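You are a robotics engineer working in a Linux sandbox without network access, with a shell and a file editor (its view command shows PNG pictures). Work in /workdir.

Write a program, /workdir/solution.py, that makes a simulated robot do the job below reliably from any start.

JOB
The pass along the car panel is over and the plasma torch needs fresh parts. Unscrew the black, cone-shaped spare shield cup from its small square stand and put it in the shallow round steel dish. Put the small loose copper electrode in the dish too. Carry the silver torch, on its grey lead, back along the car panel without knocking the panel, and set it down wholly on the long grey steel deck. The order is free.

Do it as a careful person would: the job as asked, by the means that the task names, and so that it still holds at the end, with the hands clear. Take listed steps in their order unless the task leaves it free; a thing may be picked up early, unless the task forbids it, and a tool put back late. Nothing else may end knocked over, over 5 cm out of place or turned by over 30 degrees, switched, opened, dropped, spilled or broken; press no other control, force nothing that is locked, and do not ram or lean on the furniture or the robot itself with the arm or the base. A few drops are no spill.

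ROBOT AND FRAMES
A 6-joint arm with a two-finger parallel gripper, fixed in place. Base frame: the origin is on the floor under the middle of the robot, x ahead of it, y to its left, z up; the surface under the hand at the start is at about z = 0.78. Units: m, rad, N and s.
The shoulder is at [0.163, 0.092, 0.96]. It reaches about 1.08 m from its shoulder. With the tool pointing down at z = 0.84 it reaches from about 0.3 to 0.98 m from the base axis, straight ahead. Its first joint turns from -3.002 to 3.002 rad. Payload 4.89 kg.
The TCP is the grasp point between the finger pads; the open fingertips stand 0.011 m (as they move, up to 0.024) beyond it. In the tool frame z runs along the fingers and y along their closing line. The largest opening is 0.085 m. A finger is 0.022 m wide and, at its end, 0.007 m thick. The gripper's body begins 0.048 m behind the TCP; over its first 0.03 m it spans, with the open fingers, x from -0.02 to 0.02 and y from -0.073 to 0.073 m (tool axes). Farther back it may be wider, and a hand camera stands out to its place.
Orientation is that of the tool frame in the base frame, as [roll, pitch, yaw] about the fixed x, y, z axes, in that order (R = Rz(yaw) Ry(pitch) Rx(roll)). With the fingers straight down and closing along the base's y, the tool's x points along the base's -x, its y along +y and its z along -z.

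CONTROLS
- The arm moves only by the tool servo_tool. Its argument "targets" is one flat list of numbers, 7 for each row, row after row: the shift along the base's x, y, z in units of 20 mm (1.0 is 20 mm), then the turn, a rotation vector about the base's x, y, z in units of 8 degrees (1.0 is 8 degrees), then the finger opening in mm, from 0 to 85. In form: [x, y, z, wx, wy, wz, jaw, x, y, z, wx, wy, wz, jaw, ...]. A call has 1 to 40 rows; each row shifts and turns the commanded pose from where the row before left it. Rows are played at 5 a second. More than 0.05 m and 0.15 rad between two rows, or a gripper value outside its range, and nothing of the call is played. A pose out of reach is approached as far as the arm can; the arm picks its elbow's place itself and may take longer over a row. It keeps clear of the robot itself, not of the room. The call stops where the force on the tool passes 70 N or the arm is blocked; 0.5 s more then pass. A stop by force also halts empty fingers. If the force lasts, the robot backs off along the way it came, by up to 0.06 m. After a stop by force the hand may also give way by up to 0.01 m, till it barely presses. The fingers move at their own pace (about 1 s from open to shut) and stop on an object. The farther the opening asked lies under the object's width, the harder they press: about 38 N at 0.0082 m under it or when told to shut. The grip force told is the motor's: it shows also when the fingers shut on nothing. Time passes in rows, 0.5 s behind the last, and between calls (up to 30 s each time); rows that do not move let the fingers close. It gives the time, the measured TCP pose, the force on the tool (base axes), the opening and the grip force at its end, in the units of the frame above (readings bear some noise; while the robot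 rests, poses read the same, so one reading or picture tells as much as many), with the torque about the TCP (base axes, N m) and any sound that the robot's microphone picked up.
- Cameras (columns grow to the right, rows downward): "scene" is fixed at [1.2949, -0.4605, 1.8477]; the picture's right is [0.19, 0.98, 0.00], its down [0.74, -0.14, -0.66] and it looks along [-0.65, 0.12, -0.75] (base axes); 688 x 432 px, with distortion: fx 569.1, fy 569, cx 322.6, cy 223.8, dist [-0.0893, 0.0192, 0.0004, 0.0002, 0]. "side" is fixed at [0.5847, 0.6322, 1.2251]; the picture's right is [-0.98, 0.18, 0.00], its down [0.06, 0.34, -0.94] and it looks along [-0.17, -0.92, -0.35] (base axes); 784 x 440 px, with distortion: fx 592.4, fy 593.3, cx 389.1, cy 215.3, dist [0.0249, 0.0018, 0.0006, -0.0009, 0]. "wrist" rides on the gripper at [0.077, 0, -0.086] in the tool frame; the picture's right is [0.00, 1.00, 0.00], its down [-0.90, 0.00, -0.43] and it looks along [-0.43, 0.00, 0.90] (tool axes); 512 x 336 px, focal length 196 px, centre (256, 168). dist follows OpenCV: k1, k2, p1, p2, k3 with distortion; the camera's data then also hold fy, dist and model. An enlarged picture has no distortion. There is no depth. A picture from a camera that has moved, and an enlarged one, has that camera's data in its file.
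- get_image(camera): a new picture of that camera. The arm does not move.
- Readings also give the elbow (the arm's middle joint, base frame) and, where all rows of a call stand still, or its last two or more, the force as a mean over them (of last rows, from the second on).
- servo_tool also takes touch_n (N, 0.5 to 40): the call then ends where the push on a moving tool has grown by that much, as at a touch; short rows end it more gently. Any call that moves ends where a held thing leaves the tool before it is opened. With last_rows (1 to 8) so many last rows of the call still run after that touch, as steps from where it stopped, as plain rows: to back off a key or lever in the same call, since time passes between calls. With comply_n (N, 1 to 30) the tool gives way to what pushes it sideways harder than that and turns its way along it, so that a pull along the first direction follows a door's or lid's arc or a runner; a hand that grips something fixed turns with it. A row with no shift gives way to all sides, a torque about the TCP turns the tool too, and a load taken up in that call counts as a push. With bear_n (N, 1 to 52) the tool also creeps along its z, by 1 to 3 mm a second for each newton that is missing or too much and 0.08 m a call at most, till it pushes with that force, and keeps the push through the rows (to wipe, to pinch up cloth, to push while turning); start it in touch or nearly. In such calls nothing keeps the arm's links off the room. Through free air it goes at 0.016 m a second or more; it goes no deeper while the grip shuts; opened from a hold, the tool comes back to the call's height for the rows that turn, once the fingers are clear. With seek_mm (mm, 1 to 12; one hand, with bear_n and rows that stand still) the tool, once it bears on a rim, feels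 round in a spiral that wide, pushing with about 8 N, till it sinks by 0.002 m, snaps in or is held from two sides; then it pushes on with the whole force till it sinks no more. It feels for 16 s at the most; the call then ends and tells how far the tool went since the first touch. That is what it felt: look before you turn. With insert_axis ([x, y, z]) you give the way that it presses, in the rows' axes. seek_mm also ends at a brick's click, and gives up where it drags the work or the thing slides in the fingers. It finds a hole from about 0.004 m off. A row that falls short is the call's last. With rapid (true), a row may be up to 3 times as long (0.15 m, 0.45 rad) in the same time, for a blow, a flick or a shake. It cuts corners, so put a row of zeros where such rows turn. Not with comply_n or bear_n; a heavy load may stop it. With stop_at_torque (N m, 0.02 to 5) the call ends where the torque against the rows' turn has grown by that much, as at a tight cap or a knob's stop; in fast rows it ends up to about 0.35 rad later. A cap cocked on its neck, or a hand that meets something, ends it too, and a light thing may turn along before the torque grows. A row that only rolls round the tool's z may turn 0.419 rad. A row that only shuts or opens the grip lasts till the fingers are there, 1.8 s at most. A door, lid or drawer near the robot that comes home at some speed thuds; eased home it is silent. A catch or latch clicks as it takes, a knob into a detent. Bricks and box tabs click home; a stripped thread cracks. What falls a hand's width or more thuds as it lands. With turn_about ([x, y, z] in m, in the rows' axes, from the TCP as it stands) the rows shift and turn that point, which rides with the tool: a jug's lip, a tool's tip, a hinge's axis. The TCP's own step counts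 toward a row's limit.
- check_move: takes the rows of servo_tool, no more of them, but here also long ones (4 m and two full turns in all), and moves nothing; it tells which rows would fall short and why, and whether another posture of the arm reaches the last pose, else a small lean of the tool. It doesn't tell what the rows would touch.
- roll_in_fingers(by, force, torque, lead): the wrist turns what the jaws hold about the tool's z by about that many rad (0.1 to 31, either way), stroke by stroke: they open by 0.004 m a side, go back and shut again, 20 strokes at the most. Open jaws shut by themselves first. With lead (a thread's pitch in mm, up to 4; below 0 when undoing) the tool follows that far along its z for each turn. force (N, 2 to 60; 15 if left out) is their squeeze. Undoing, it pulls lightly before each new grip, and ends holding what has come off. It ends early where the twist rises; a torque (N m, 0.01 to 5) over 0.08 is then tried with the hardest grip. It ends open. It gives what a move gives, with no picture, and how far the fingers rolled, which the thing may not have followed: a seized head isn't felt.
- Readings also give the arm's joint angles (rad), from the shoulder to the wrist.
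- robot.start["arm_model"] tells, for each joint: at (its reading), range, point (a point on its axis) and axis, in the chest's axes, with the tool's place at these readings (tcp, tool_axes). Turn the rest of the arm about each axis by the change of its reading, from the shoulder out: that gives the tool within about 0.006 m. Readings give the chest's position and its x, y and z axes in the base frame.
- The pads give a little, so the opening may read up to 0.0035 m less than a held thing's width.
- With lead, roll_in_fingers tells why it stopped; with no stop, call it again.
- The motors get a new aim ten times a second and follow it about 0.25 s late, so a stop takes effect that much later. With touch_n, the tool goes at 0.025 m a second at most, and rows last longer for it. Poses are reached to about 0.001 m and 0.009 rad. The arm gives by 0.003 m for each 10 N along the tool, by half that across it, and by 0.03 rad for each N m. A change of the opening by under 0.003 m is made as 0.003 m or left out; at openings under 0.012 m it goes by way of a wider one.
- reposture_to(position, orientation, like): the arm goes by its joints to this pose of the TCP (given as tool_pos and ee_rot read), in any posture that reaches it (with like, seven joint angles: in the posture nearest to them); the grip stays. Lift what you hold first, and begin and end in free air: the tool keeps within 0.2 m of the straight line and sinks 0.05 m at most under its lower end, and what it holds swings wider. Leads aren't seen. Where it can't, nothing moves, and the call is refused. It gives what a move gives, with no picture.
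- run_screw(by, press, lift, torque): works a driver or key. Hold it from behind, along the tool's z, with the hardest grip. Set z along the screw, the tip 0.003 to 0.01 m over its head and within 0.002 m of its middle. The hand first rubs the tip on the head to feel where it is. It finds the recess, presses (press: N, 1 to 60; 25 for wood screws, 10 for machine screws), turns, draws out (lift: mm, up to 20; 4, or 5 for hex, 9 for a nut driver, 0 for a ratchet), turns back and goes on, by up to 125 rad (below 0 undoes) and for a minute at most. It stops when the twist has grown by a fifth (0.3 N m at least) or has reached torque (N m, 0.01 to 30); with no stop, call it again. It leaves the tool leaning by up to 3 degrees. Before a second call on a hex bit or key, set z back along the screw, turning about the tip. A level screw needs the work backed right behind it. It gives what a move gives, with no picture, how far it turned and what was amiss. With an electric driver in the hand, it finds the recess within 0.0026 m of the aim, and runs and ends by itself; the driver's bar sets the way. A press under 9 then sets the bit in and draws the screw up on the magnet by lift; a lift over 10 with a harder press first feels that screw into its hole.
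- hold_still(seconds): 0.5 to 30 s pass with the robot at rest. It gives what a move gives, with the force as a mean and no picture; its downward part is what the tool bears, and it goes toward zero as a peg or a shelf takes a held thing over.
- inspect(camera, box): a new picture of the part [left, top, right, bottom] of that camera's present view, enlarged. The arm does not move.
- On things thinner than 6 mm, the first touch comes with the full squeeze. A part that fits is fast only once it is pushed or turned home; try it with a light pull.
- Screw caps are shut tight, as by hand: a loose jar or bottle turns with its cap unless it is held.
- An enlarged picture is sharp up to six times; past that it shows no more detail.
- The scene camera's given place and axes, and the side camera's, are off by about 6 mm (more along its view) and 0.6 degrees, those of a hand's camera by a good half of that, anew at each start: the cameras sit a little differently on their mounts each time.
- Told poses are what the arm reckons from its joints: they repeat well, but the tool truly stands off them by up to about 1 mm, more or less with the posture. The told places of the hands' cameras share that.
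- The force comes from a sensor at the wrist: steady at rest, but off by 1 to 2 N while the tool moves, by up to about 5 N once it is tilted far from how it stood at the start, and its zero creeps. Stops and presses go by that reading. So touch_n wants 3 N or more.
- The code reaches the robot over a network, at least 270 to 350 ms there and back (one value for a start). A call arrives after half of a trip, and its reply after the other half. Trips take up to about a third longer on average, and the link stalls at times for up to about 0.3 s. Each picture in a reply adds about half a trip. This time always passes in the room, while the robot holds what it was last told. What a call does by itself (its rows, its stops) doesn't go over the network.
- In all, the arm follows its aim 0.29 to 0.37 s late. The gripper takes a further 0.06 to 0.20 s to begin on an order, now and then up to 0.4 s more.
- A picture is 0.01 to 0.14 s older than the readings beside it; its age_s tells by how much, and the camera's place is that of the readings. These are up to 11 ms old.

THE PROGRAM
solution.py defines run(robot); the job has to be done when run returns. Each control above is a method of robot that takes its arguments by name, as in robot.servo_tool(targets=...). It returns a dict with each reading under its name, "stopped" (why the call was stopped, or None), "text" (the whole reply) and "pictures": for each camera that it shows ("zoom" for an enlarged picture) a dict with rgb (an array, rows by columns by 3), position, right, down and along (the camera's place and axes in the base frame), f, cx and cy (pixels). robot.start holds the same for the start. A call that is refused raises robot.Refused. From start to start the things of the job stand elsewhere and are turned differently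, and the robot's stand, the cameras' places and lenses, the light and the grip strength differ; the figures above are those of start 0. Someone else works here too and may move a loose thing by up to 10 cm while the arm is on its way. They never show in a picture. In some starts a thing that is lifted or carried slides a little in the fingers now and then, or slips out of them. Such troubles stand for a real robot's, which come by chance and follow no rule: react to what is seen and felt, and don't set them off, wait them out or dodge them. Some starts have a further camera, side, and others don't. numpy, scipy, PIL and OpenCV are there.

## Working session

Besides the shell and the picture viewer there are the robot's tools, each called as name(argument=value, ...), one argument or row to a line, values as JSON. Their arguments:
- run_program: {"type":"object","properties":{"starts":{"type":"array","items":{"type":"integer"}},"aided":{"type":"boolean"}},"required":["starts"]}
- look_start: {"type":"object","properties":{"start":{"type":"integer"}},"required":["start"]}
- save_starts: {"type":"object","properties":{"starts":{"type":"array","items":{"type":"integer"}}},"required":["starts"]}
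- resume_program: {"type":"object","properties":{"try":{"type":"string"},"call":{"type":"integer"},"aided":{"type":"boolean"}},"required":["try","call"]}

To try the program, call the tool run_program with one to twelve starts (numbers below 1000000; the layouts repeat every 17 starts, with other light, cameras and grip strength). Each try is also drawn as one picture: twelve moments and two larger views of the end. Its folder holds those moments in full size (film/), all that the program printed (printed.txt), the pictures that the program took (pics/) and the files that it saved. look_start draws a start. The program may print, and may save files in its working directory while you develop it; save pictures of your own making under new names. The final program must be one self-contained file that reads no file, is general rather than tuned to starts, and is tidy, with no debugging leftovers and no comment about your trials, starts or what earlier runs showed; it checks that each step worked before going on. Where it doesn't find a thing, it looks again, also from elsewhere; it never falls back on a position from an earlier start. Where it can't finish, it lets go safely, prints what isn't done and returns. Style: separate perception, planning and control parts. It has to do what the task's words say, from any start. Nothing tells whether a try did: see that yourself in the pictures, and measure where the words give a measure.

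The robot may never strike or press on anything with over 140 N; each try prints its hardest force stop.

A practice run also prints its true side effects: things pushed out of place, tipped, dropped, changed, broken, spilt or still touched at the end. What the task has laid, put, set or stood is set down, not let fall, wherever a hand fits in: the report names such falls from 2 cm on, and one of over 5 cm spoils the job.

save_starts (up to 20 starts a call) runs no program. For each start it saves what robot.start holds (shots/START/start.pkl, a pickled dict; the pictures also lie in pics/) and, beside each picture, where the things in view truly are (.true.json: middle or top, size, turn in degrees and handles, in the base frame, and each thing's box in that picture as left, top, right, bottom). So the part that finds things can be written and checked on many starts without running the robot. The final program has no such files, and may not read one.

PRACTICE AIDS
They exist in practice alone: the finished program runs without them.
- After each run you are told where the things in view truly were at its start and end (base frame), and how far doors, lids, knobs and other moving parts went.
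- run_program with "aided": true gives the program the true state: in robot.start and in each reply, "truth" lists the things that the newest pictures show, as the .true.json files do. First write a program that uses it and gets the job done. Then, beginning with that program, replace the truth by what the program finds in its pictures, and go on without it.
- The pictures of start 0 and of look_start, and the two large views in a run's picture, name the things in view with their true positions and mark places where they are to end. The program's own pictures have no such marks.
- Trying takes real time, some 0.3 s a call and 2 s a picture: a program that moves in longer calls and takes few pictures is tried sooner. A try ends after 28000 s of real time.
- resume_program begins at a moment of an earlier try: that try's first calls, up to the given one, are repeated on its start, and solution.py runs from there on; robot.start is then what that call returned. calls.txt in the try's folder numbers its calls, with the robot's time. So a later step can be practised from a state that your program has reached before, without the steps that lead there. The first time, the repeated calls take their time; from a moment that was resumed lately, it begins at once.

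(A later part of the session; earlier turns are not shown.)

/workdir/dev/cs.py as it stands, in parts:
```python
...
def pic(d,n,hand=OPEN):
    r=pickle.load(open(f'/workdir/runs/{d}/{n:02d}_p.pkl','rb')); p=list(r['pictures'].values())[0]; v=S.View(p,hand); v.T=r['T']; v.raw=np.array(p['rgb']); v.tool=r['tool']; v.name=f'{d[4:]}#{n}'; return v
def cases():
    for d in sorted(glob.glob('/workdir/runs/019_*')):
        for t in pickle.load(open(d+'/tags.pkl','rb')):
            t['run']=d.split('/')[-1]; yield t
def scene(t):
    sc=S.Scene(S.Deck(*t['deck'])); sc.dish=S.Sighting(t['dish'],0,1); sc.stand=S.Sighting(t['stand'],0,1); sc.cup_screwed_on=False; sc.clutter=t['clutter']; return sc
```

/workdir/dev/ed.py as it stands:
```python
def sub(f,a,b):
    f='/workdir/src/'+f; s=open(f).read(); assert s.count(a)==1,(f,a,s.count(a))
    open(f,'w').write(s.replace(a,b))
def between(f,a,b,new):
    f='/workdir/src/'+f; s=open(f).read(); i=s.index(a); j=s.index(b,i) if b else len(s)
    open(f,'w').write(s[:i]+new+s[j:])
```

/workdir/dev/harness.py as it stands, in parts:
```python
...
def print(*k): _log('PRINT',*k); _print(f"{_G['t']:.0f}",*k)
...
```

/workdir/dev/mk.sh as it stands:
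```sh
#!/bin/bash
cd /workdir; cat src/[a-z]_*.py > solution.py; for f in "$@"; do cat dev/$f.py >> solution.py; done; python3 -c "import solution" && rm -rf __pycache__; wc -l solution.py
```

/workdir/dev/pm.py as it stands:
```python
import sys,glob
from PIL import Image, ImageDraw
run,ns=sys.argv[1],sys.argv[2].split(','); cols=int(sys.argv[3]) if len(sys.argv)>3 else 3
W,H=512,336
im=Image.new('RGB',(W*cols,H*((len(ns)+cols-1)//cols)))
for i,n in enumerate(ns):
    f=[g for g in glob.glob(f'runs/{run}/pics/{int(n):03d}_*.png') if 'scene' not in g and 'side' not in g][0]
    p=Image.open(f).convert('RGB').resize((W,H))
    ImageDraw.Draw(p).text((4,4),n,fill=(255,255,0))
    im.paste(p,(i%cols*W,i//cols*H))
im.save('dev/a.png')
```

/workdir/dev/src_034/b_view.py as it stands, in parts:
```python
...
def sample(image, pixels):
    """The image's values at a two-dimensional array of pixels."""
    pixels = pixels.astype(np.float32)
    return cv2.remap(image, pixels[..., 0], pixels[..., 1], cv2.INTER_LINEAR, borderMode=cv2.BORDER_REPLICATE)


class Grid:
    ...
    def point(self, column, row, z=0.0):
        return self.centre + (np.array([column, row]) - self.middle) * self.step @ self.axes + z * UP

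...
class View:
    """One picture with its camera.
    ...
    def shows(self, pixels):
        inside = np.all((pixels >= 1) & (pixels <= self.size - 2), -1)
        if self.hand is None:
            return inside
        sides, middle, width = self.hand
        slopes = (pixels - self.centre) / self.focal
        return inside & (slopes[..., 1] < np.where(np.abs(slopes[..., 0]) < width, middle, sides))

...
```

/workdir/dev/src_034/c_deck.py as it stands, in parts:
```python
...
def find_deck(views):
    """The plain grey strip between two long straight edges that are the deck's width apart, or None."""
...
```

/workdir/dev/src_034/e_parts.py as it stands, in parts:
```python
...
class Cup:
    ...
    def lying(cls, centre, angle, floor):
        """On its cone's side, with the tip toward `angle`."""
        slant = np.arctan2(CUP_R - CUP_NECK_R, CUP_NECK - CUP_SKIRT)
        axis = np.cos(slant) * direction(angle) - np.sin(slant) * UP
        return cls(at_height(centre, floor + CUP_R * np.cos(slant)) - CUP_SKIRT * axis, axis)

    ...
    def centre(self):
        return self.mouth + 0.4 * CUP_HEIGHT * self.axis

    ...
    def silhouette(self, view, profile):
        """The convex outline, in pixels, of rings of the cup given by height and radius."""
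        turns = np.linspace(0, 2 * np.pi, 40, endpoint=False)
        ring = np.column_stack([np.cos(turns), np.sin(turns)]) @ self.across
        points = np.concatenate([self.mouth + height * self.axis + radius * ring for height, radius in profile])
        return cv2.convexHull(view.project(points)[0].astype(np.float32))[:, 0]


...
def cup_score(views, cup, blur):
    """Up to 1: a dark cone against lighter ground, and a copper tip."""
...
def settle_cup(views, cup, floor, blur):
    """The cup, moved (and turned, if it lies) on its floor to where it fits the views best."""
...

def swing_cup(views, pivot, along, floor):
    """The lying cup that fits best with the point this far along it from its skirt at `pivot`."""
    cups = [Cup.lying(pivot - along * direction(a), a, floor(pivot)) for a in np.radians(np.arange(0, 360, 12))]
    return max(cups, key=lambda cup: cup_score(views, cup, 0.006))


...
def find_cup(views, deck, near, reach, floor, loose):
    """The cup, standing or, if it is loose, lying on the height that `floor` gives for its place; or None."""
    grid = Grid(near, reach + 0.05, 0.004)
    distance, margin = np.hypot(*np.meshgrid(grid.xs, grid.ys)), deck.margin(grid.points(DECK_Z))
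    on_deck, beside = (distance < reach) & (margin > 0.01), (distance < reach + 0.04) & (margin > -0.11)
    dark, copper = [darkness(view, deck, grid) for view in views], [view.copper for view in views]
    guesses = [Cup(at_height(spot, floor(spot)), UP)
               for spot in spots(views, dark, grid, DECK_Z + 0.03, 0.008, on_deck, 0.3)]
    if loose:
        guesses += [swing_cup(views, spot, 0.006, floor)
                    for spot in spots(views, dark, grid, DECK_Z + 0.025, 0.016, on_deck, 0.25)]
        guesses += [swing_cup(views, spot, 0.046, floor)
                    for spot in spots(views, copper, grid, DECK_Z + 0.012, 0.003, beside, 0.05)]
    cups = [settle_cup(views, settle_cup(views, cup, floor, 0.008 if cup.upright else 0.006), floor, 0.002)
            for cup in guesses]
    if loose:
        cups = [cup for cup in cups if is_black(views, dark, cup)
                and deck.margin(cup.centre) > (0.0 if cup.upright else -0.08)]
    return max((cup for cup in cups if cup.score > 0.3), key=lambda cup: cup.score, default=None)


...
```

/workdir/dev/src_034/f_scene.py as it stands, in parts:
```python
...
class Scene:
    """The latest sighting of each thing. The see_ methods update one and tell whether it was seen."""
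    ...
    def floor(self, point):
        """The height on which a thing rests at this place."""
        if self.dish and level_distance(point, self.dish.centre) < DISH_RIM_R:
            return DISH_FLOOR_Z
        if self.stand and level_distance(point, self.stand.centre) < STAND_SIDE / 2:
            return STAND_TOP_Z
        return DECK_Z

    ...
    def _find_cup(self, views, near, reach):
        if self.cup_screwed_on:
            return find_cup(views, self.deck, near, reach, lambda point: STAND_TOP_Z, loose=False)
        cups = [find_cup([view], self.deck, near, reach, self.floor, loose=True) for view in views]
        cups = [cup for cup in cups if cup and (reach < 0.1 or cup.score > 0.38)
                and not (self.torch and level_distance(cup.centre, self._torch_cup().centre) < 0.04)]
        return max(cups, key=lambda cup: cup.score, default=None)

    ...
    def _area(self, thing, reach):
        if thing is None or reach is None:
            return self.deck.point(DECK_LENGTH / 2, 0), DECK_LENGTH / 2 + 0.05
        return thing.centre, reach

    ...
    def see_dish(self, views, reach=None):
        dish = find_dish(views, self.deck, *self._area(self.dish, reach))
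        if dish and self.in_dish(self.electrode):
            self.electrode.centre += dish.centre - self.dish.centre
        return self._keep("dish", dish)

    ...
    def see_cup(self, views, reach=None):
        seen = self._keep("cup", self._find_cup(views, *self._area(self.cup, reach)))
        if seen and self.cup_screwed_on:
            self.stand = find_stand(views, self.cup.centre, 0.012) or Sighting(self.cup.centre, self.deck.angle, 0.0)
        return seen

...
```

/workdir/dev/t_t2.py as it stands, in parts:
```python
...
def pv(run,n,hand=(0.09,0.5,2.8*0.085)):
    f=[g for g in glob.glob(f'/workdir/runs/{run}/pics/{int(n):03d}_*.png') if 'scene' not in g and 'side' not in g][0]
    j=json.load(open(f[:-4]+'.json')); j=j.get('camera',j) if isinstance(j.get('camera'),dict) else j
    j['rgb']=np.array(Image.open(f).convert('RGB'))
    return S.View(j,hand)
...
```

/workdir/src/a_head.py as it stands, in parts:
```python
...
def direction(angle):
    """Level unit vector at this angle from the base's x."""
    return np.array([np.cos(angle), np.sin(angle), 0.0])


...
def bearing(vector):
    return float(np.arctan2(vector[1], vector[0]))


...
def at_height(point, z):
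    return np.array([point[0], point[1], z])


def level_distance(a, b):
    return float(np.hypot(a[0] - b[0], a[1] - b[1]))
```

View /workdir/runs/050_start3004/film.png

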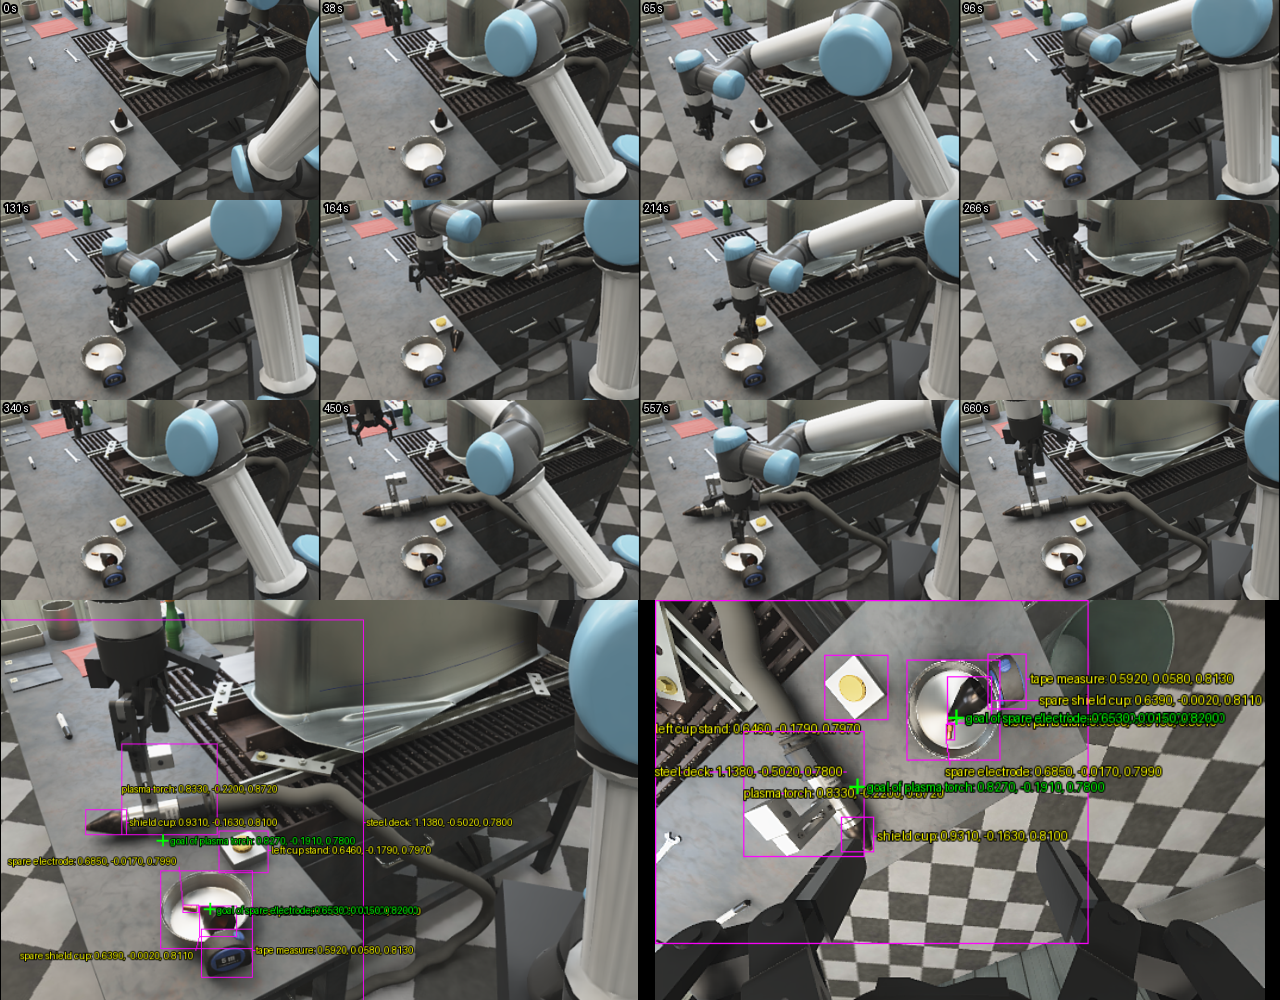

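```bash
cd /workdir && ls runs/050_start3004/pics | grep png | sed 's/.png//' | tr '\n' ' '; grep -v servo runs/050_start3004/calls.txt | awk '{printf "%s:%s:%s ",$1,$2,substr($4,1,3)}'
```

```text
000_scene 000_side 000_wrist 003_wrist 006_wrist 009_wrist 011_wrist 014_wrist 016_wrist 020_wrist 022_wrist 027_zoom 031_zoom 040_wrist 049_wrist 050_zoom 054_zoom 057_zoom 062_wrist 076_wrist 094_wrist 096_wrist 099_zoom 102_zoom 108_wrist 117_wrist 130_wrist 131_zoom 134_wrist 135_zoom 137_wrist 140_wrist 143_wrist 146_zoom 148_zoom 152_wrist 153_zoom 155_wrist 156_zoom 158_wrist 162_wrist 164_wrist 167_zoom 170_zoom 173_wrist 174_zoom 178_wrist 180_wrist 183_wrist 185_wrist 188_wrist 193_wrist 195_wrist 197_wrist 200_wrist 202_wrist 204_wrist 206_wrist 209_wrist 211_wrist 213_wrist 215_wrist 229_wrist 231_wrist 234_wrist 235_zoom 237_wrist 238_zoom 240_wrist 243_zoom 246_zoom 249_wrist 250_zoom 252_wrist 253_zoom 255_wrist 259_wrist 261_wrist 264_zoom 266_zoom 270_wrist 271_zoom 273_wrist 274_zoom 276_wrist 279_zoom 281_zoom 285_wrist 286_zoom 288_wrist 289_zoom 291_wrist 294_wrist 296_wrist 299_zoom 302_zoom 305_wrist 306_zoom 308_wrist 309_zoom 311_wrist 314_wrist 316_wrist 320_zoom 322_zoom 325_wrist 326_zoom 328_wrist 329_zoom 331_wrist 332_zoom 334_wrist 336_zoom 3:5.3:get 5:8.2:get 7:11.3:get 9:14.6:get 11:18.5:get 13:21.6:get 16:39.8:get 18:43.5:get 21:50.8:ins 24:57.8:ins 31:70.6:get 38:84.8:get 39:85.3:ins 42:89.6:ins 44:96.3:ins 48:104.9:get 59:133.9:get 74:163.6:get 75:164.3:get 78:171.5:ins 80:178.0:ins 85:197.7:get 92:214.2:get 103:247.8:get 104:248.5:ins 106:253.2:get 107:253.9:ins 109:256.4:get 112:263.0:get 114:266.6:get 117:273.2:ins 119:279.8:ins 122:289.1:get 123:289.7:ins 125:294.3:get 126:294.9:ins 128:297.7:get 131:305.2:get 133:308.9:get 136:315.3:ins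 138:321.9:ins 141:329.0:get 142:329.6:ins 145:340.2:get 147:343.6:get 150:351.3:get 152:353.4:get 154:360.2:get 159:369.1:get 161:372.5:get 163:377.3:get 165:383.5:get 167:389.7:get 169:396.1:get 171:400.1:get 173:405.6:get 175:411.2:get 177:416.6:get 179:422.1:get 191:450.5:get 193:452.5:get 196:460.6:get 197:461.2:ins 199:465.9:get 200:466.7:ins 202:469.3:get 205:474.0:ins 207:480.6:ins 210:489.3:get 211:489.9:ins 213:494.7:get 214:495.4:ins 216:498.0:get 219:505.5:get 221:509.0:get 224:515.5:ins 226:522.1:ins 229:528.9:get 230:529.5:ins 232:534.2:get 233:534.8:ins 235:537.3:get 238:543.6:ins 240:550.2:ins 243:558.9:get 244:559.5:ins 246:564.3:get 247:564.9:ins 249:567.3:get 252:574.9:get 254:578.4:get 257:584.7:ins 259:591.2:ins 262:599.2:get 263:599.8:ins 265:604.6:get 266:605.2:ins 268:608.0:get 271:615.7:get 273:619.3:get 276:625.9:ins 278:632.4:ins 281:641.6:get 282:642.2:ins 284:647.1:get 285:647.6:ins 287:650.2:get 288:650.8:ins 290:655.7:get 291:656.3:ins 
```

```bash
cd /workdir && python3 dev/pm.py 050_start3004 130,131,135,146,148,153,156,167,170 3
```

```text
(no output)
```

View /workdir/dev/a.png

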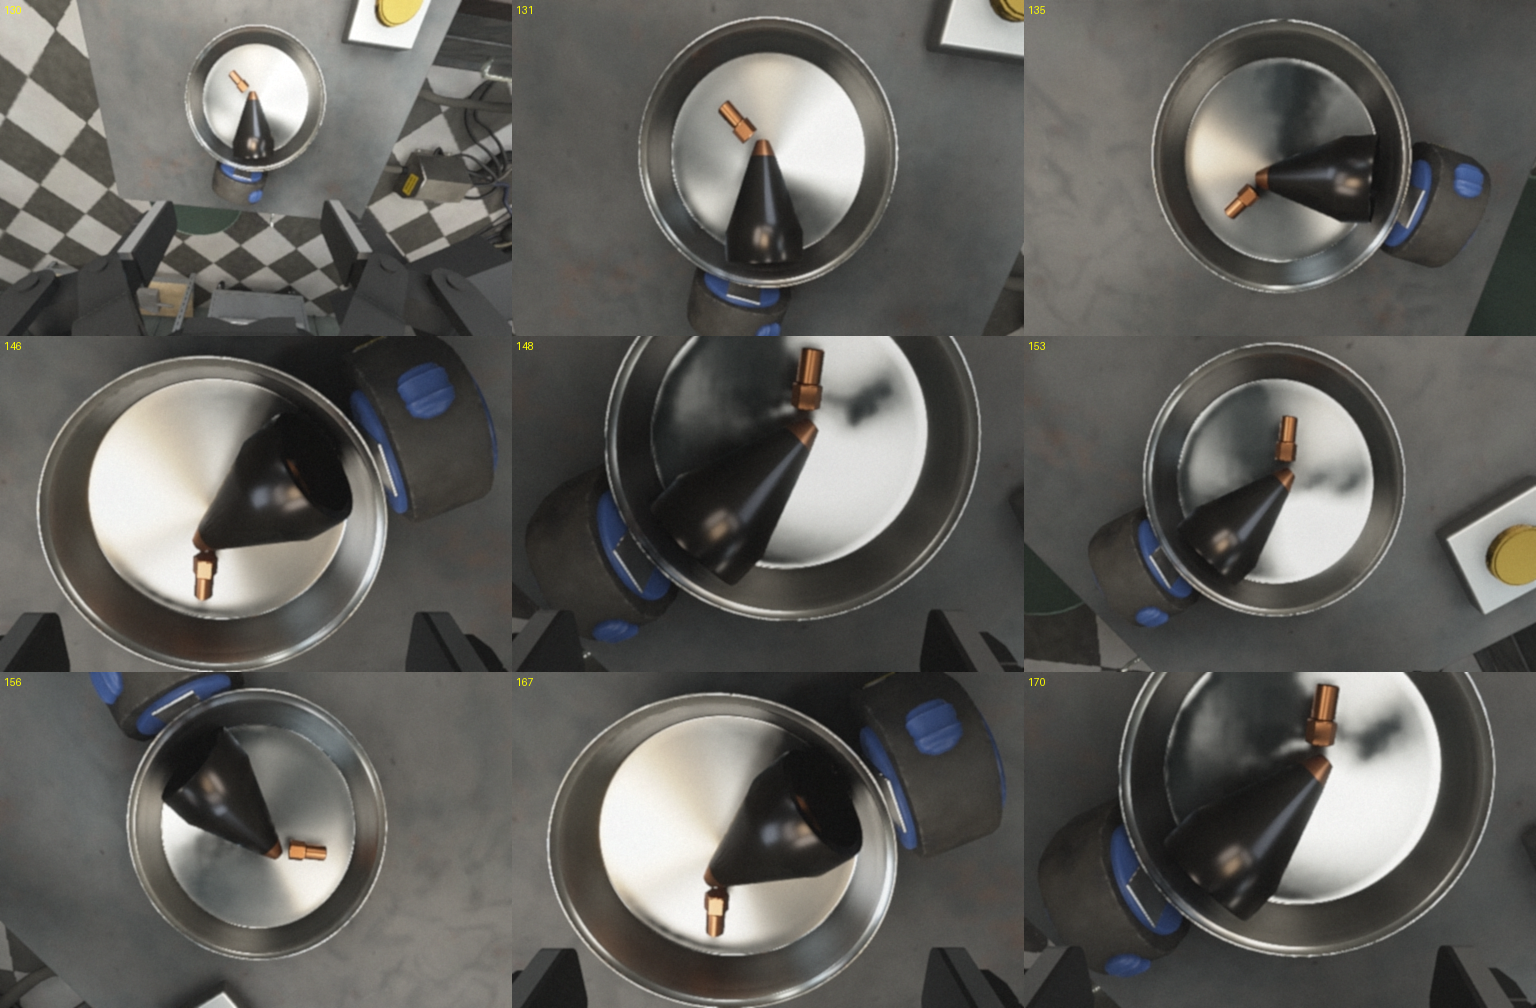

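```bash
cd /workdir/dev && cat > t_c3.py <<'E'
from t_t2 import *
import time
run='050_start3004'
vs=[pv(run,n) for n in (3,6,9,11,14,16)]
deck=S.find_deck(vs); sc=S.Scene(deck); ab=[pv(run,n) for n in (20,22)]
sc.see_dish(ab); sc.see_cup(ab); sc.cup_screwed_on=False; sc.cup=None
print(sc.dish,sc.stand)
oS=S.settle_cup; 
for n in (131,135,153,156,146,148):
    v=pv(run,n); res=[]
    oB=S.is_black
    def isb(views,dark,cup):
        values=[]
        for view,image in zip(views,dark):
            polygon = cup.silhouette(view, S.Cup.BODY)
            pixels = polygon.mean(0) + np.array([0.2, 0.5, 0.8])[:, None, None] * (polygon - polygon.mean(0))
            values.extend(S.sample(image, pixels)[view.shows(pixels)])
        res.append((round(cup.score,2),cup.centre.round(3).tolist(),'up' if cup.upright else round(np.degrees(S.bearing(cup.axis))),round(float(np.median(values)),2) if values else None)); return oB(views,dark,cup)
    S.is_black=isb
    c=sc._find_cup([v],*sc._area(None,None)); S.is_black=oB
    print(n,c and (c.centre.round(3),round(c.score,2)),sorted(res,reverse=True)[:3])
E
python3 t_c3.py
```

```text
Sighting(centre=array([ 0.65144931, -0.02058178,  0.        ]), angle=0.0, score=0.5511904954910278) Sighting(centre=array([ 0.6446026 , -0.18729917,  0.        ]), angle=0.8028514559173916, score=0.7762413620948792)
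131 None [(np.float64(0.24), [0.655, -0.0, 0.813], -24, 0.57), (np.float64(0.21), [0.616, 0.025, 0.813], 130, 0.57), (np.float64(0.14), [0.667, -0.115, 0.8], -82, 0.0)]
135 None [(np.float64(0.28), [0.647, -0.022, 0.813], -2, 0.65), (np.float64(0.26), [0.617, 0.011, 0.823], 'up', 0.64), (np.float64(0.21), [0.712, -0.004, 0.813], -149, 0.09)]
153 None [(np.float64(0.32), [0.652, 0.006, 0.813], -27, 0.66), (np.float64(0.15), [0.701, 0.0, 0.813], -27, 0.25), (np.float64(0.13), [0.645, 0.038, 0.823], 'up', 0.45)]
156 None [(np.float64(0.26), [0.645, 0.004, 0.813], -28, 0.67), (np.float64(0.26), [0.616, 0.014, 0.823], 'up', 0.64), (np.float64(0.21), [0.605, 0.027, 0.813], 128, 0.64)]
146 None [(np.float64(0.34), [0.638, -0.005, 0.813], -32, 0.64), (np.float64(0.28), [0.62, 0.009, 0.823], 'up', 0.73), (np.float64(0.28), [0.62, 0.009, 0.823], 'up', 0.73)]
148 None [(np.float64(0.35), [0.652, 0.006, 0.813], -28, 0.61), (np.float64(0.32), [0.693, 0.005, 0.813], -150, 0.36), (np.float64(0.2), [0.633, 0.036, 0.813], 177, 0.58)]
```

```bash
cd /workdir/dev && cat t_ly4.py | head -60; cat cs.py | head -30; ls ../runs/*/*_p.pkl | wc -l
```

```text
from cs import *
from multiprocessing import Pool
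def geo(c): return c.mouth+0.0375*c.axis
orig=S.settle_cup
def allc(sc,v,c=None):
    got=[]
    def rec(views,cup,floor,blur):
        r=orig(views,cup,floor,blur)
        if blur==0.002: got.append(r)
        return r
    S.settle_cup=rec; sc.cup=None if c is None else S.Cup(S.at_height(c,0.78),S.UP); sc.see_cup([v],None if c is None else 0.06); return got
def job(a):
    sc,d,n,c,kind,close=a; v=pic(d,n); got=allc(sc,v,c if close else None); out=[]
    dark=S.darkness(v,sc.deck,S.Grid(*sc._area(None,None),0.004))
    for k in got:
        if k.score<0.28: continue
        poly=k.silhouette(v,S.Cup.BODY); m=poly.mean(0); pts=m+np.array([.2,.4,.6,.8])[:,None,None]*(poly-m)
        mask=np.zeros(v.grey.shape,np.uint8); cv2.fillConvexPoly(mask,np.round(m+0.85*(poly-m)).astype(np.int32),1)
        x=dark[mask>0]
        if x.size<5: continue
        e=S.level_distance(geo(k),c)
        best=k.score==max(j.score for j in got if S.level_distance(geo(j),c)<0.07) if e<0.07 else False
        out.append((d[4:],n,kind,'T' if best and e<0.025 else 'N' if e<0.07 else 'F',k.score,*np.percentile(x,[25,50,75]),np.median(v.grey[mask>0])))
    return out
J=[(scene(t),t['run'],t['first']+k,t['centre'],t['kind'],k>3) for t in cases() for k in range(6)]
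for d in ('018_start34','018_start43'):
    v=pic(d,21); o=C(pic(d,1),TN)*[1,1,0]+[0.1057,0.6007,0]; c=C(v,K)
    sc=S.Scene(S.Deck(o-.005*U+.19*V,-np.pi/4)); sc.dish=S.Sighting(C(v,D),0,1); sc.stand=S.Sighting(C(v,ST),0,1); sc.cup_screwed_on=False
    J+=[(sc,d,n,c,'real',False) for n in range(19,30)]
R=sum(Pool(2).map(job,J),[]); pickle.dump(R,open('/tmp/R.pkl','wb'))
import matplotlib; matplotlib.use('Agg'); import matplotlib.pyplot as P
f,ax=P.subplots(1,3,figsize=(15,5))
for i in range(3):
    for l,col in (('N','c'),('T','g'),('F','r')): ax[i].plot([r[4] for r in R if r[3]==l],[r[5+i] for r in R if r[3]==l],'.',color=col)
    ax[i].grid()
P.tight_layout(); P.savefig('a.png',dpi=80)
from ds import *
def pic(d,n,hand=OPEN):
    r=pickle.load(open(f'/workdir/runs/{d}/{n:02d}_p.pkl','rb')); p=list(r['pictures'].values())[0]; v=S.View(p,hand); v.T=r['T']; v.raw=np.array(p['rgb']); v.tool=r['tool']; v.name=f'{d[4:]}#{n}'; return v
def cases():
    for d in sorted(glob.glob('/workdir/runs/019_*')):
        for t in pickle.load(open(d+'/tags.pkl','rb')):
            t['run']=d.split('/')[-1]; yield t
def scene(t):
    sc=S.Scene(S.Deck(*t['deck'])); sc.dish=S.Sighting(t['dish'],0,1); sc.stand=S.Sighting(t['stand'],0,1); sc.cup_screwed_on=False; sc.clutter=t['clutter']; return sc
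8855
```

```bash
cd /workdir/dev && cat > t_c4.py <<'E'
from t_t2 import *
import time
run='050_start3004'
vs=[pv(run,n) for n in (3,6,9,11,14,16)]
deck=S.find_deck(vs); sc=S.Scene(deck); ab=[pv(run,n) for n in (20,22)]
sc.see_dish(ab); sc.see_cup(ab); sc.cup_screwed_on=False; sc.cup=None
oW=S.swing_cup
def sw(views,pivot,along,floor):
    c=oW(views,pivot,along,floor); print('    swing',pivot.round(3),along,round(np.degrees(S.bearing(c.axis))),round(S.cup_score(views,c,0.006),2)); return c
S.swing_cup=sw
for n in (131,135,153,156,146,148):
    v=pv(run,n)
    g=S.Cup.lying(np.array([0.626,0.011,0]),np.radians(-45),S.DISH_FLOOR_Z)
    t=time.process_time(); c=S.settle_cup([v],g,sc.floor,0.006); s6=c.score; c=S.settle_cup([v],c,sc.floor,0.002)
    print(n,'true fit',c.point(0.02).round(3),round(np.degrees(S.bearing(c.axis))),round(s6,2),round(c.score,2),time.process_time()-t)
    if n in(131,156): sc._find_cup([v],*sc._area(None,None))
t=time.process_time()
for _ in range(200): S.cup_score([v],c,0.006)
print((time.process_time()-t)/200)
E
python3 t_c4.py
```

```text
131 true fit [0.632 0.009 0.816] -36 0.66 0.5 0.0579420129999999
    swing [0.615 0.023 0.   ] 0.006 132 0.26
    swing [ 0.687 -0.017  0.   ] 0.046 -24 0.47
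    swing [ 0.651 -0.169  0.   ] 0.046 -96 0.06
    swing [0.615 0.023 0.   ] 0.046 -120 0.15
135 true fit [0.627 0.003 0.816] -37 0.57 0.56 0.05344399200000005
153 true fit [0.629 0.013 0.816] -36 0.61 0.49 0.06222350400000032
156 true fit [0.62  0.012 0.816] -36 0.62 0.56 0.05611579099999986
    swing [0.607 0.027 0.   ] 0.006 120 0.27
    swing [ 0.623 -0.121  0.   ] 0.006 12 0.18
    swing [ 0.499 -0.125  0.   ] 0.006 0 0.05
    swing [ 0.507 -0.089  0.   ] 0.006 120 0.07
    swing [ 0.607 -0.081  0.   ] 0.006 132 0.1
    swing [ 0.675 -0.013  0.   ] 0.046 -24 0.45
    swing [ 0.723 -0.009  0.   ] 0.046 72 0.26
    swing [0.611 0.011 0.   ] 0.046 -48 0.14
146 true fit [0.624 0.004 0.816] -37 0.59 0.57 0.069435586
148 true fit [0.628 0.013 0.816] -36 0.57 0.41 0.06217028299999949
0.0004432080749999967
```

```bash
cd /workdir/dev && cat ds.py | head -40; cat > t_c5.py <<'E'
from cs import *
import t_t2, itertools, time
from multiprocessing import Pool
def geo(c): return c.mouth+0.0375*c.axis
MODES={'old':((0.006,),(0.046,)),'along':((-0.022,-0.008,0.006,0.02),(0.046,0.058,0.07)),'along2':((-0.02,0.006),(0.046,0.068))}
def mk(mode):
    def sw(views,pivot,along,floor):
        al=MODES[mode][along>0.02]
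        cups=[S.Cup.lying(pivot-l*S.direction(a),a,floor(pivot)) for a in np.radians(np.arange(0,360,12)) for l in al]
        return max(cups,key=lambda cup:S.cup_score(views,cup,0.006))
    return sw
def job(a):
    sc,v,c,kind,close=a
    v=v if isinstance(v,S.View) else pic(*v); out=[]
    for m in MODES:
        S.swing_cup=mk(m); sc.cup=S.Cup(S.at_height(c,0.78),S.UP) if close else None; t=time.process_time()
        ok=sc.see_cup([v],0.06 if close else None)
        out.append((S.level_distance(geo(sc.cup),c) if ok else np.nan, sc.cup.score if ok else 0, time.process_time()-t))
    return kind,close,out
J=[(scene(t),(t['run'],t['first']+k),t['centre'],t['kind'],k>3) for t in cases() for k in range(6)]
def pv(run,n):
    v=t_t2.pv(run,n); w=S.View.__new__(S.View); w.__dict__.update(v.__dict__); return w
run='050_start3004'; deck=S.find_deck([pv(run,n) for n in (3,6,9,11,14,16)]); sc=S.Scene(deck); ab=[pv(run,n) for n in (20,22)]
sc.see_dish(ab); sc.see_cup(ab); sc.cup_screwed_on=False
J+=[(sc,pv(run,n),np.array([0.639,-0.002,0.811]),'3004',False) for n in (130,131,134,135,146,148,153,156,167,170,174,235,238)]
R=Pool(2).map(job,J)
for sel,name in ((lambda r:r[0]=='3004','3004'),(lambda r:r[0]!='3004' and r[1],'close'),(lambda r:r[0]!='3004' and not r[1],'far')):
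    A=np.array([r[2] for r in R if sel(r)])
    for i,m in enumerate(MODES): e=A[:,i,0]; print(name,m,len(e),'good',(e<0.02).sum(),'near',((e>=0.02)&(e<0.06)).sum(),'wrong',(e>=0.06).sum(),'none',np.isnan(e).sum(),'score',A[:,i,1].mean().round(3),'t',A[:,i,2].mean().round(2))
E
time python3 t_c5.py
```

```text
import glob,pickle,sys,os,numpy as np,importlib.util,time
def build():
    src=''.join(open(f).read() for f in sorted(glob.glob('/workdir/src/[a-z]_*.py')))
    open('/workdir/dev/sol.py','w').write(src)
build(); sys.path.insert(0,'/workdir/dev')
import sol as S, cv2
from PIL import Image
RUNS=[d for d in sorted(glob.glob('/workdir/runs/01[12]_*')) if not d.endswith('011_start7')]
OPEN,NARROW,CUPH=(0.09,0.5,0.24),(0.06,0.06,0.24),(0.08,-0.13,0.22)
def load(d,pat,hand=OPEN):
    out=[]
    for f in sorted(glob.glob(f'{d}/[0-9][0-9]_{pat}.pkl')):
        r=pickle.load(open(f,'rb')); v=S.View(list(r['pictures'].values())[0],hand); v.T=r['T']; v.f=f; v.tool=r['tool']; out.append(v)
    return out
def C(v,n): return np.array(v.T[n]['centre'])
E,D,K,ST,TN='spare electrode','steel parts dish','spare shield cup','left cup stand','plasma torch'
def tile(ims,cols,out='/workdir/dev/a.png'):
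    h=max(i.shape[0] for i in ims); w=max(i.shape[1] for i in ims)
    W=np.zeros((h*((len(ims)+cols-1)//cols),w*cols,3),np.uint8)
    for j,i in enumerate(ims):
        i=np.clip(i,0,255).astype(np.uint8); i=np.dstack([i]*3) if i.ndim==2 else i
        W[(j//cols)*h:(j//cols)*h+i.shape[0],(j%cols)*w:(j%cols)*w+i.shape[1]]=i
    Image.fromarray(W).save(out)
U=S.direction(-np.pi/4); V=S.direction(np.pi/4)
def origin(d):
    return C(load(d,'sweep')[0],TN)*[1,1,0]+[0.3327-0.227,-0.0353+0.636,0]
def deck(d):
    return S.Deck(origin(d)-.008*U+.187*V,-np.pi/4)
def sweeps():
    for d in sorted(glob.glob('/workdir/runs/01[1-9]_*')+glob.glob('/workdir/runs/0[2-9]*')):
        if d.endswith('011_start7') or not glob.glob(d+'/0[1-5]_*.pkl'): continue
        fs=sorted(glob.glob(d+'/[0-9][0-9]_sweep.pkl')) or sorted(glob.glob(d+'/0[1-5]_p.pkl' if int(d.split('runs/')[1][:3])<18 else d+'/0[1-6]_p.pkl'))
        vs=[]
        for f in fs:
            r=pickle.load(open(f,'rb')); v=S.View(list(r['pictures'].values())[0],OPEN); v.T=r['T']; vs.append(v)
        n=int(d.split('start')[1])%17
        T={t['name']:t for t in TRUE[n]}
        yield d,vs,np.array(T[TN]['centre'])*[1,1,0]+[0.1057,0.6007,0]
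import json
def _true(n):
3004 old 13 good 1 near 0 wrong 0 none 12 score 0.04 t 0.66
3004 along 13 good 10 near 0 wrong 0 none 3 score 0.426 t 0.87
3004 along2 13 good 10 near 0 wrong 0 none 3 score 0.426 t 0.73
close old 88 good 87 near 1 wrong 0 none 0 score 0.528 t 0.27
close along 88 good 87 near 1 wrong 0 none 0 score 0.528 t 0.36
close along2 88 good 87 near 1 wrong 0 none 0 score 0.528 t 0.3
far old 176 good 153 near 10 wrong 0 none 13 score 0.585 t 0.77
far along 176 good 156 near 8 wrong 0 none 12 score 0.59 t 1.03
far along2 176 good 154 near 9 wrong 0 none 13 score 0.585 t 0.86
real	5m19.751s
user	9m44.846s
sys	0m1.523s
```

```bash
cd /workdir && cat > /tmp/e3.py <<'E'
import sys; sys.path.insert(0,'/workdir/dev')
from ed import *
sub('e_parts.py','''def swing_cup(views, pivot, along, floor):
    """The lying cup that fits best with the point this far along it from its skirt at `pivot`."""
    cups = [Cup.lying(pivot - along * direction(a), a, floor(pivot)) for a in np.radians(np.arange(0, 360, 12))]
''','''def swing_cup(views, pivot, alongs, floor):
    """The lying cup that fits best, of those that have `pivot` at one of these distances from their skirt."""
    cups = [Cup.lying(pivot - along * direction(angle), angle, floor(pivot))
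            for along in alongs for angle in np.radians(np.arange(0, 360, 12))]
''')
sub('e_parts.py','swing_cup(views, spot, 0.006, floor)','swing_cup(views, spot, (-0.022, -0.008, 0.006, 0.02), floor)')
sub('e_parts.py','swing_cup(views, spot, 0.046, floor)','swing_cup(views, spot, (0.046, 0.058, 0.07), floor)')
E
python3 /tmp/e3.py; dev/mk.sh; cp solution.py dev/pure_051.py; awk 'length>120' solution.py
```

```text
1746 solution.py
```

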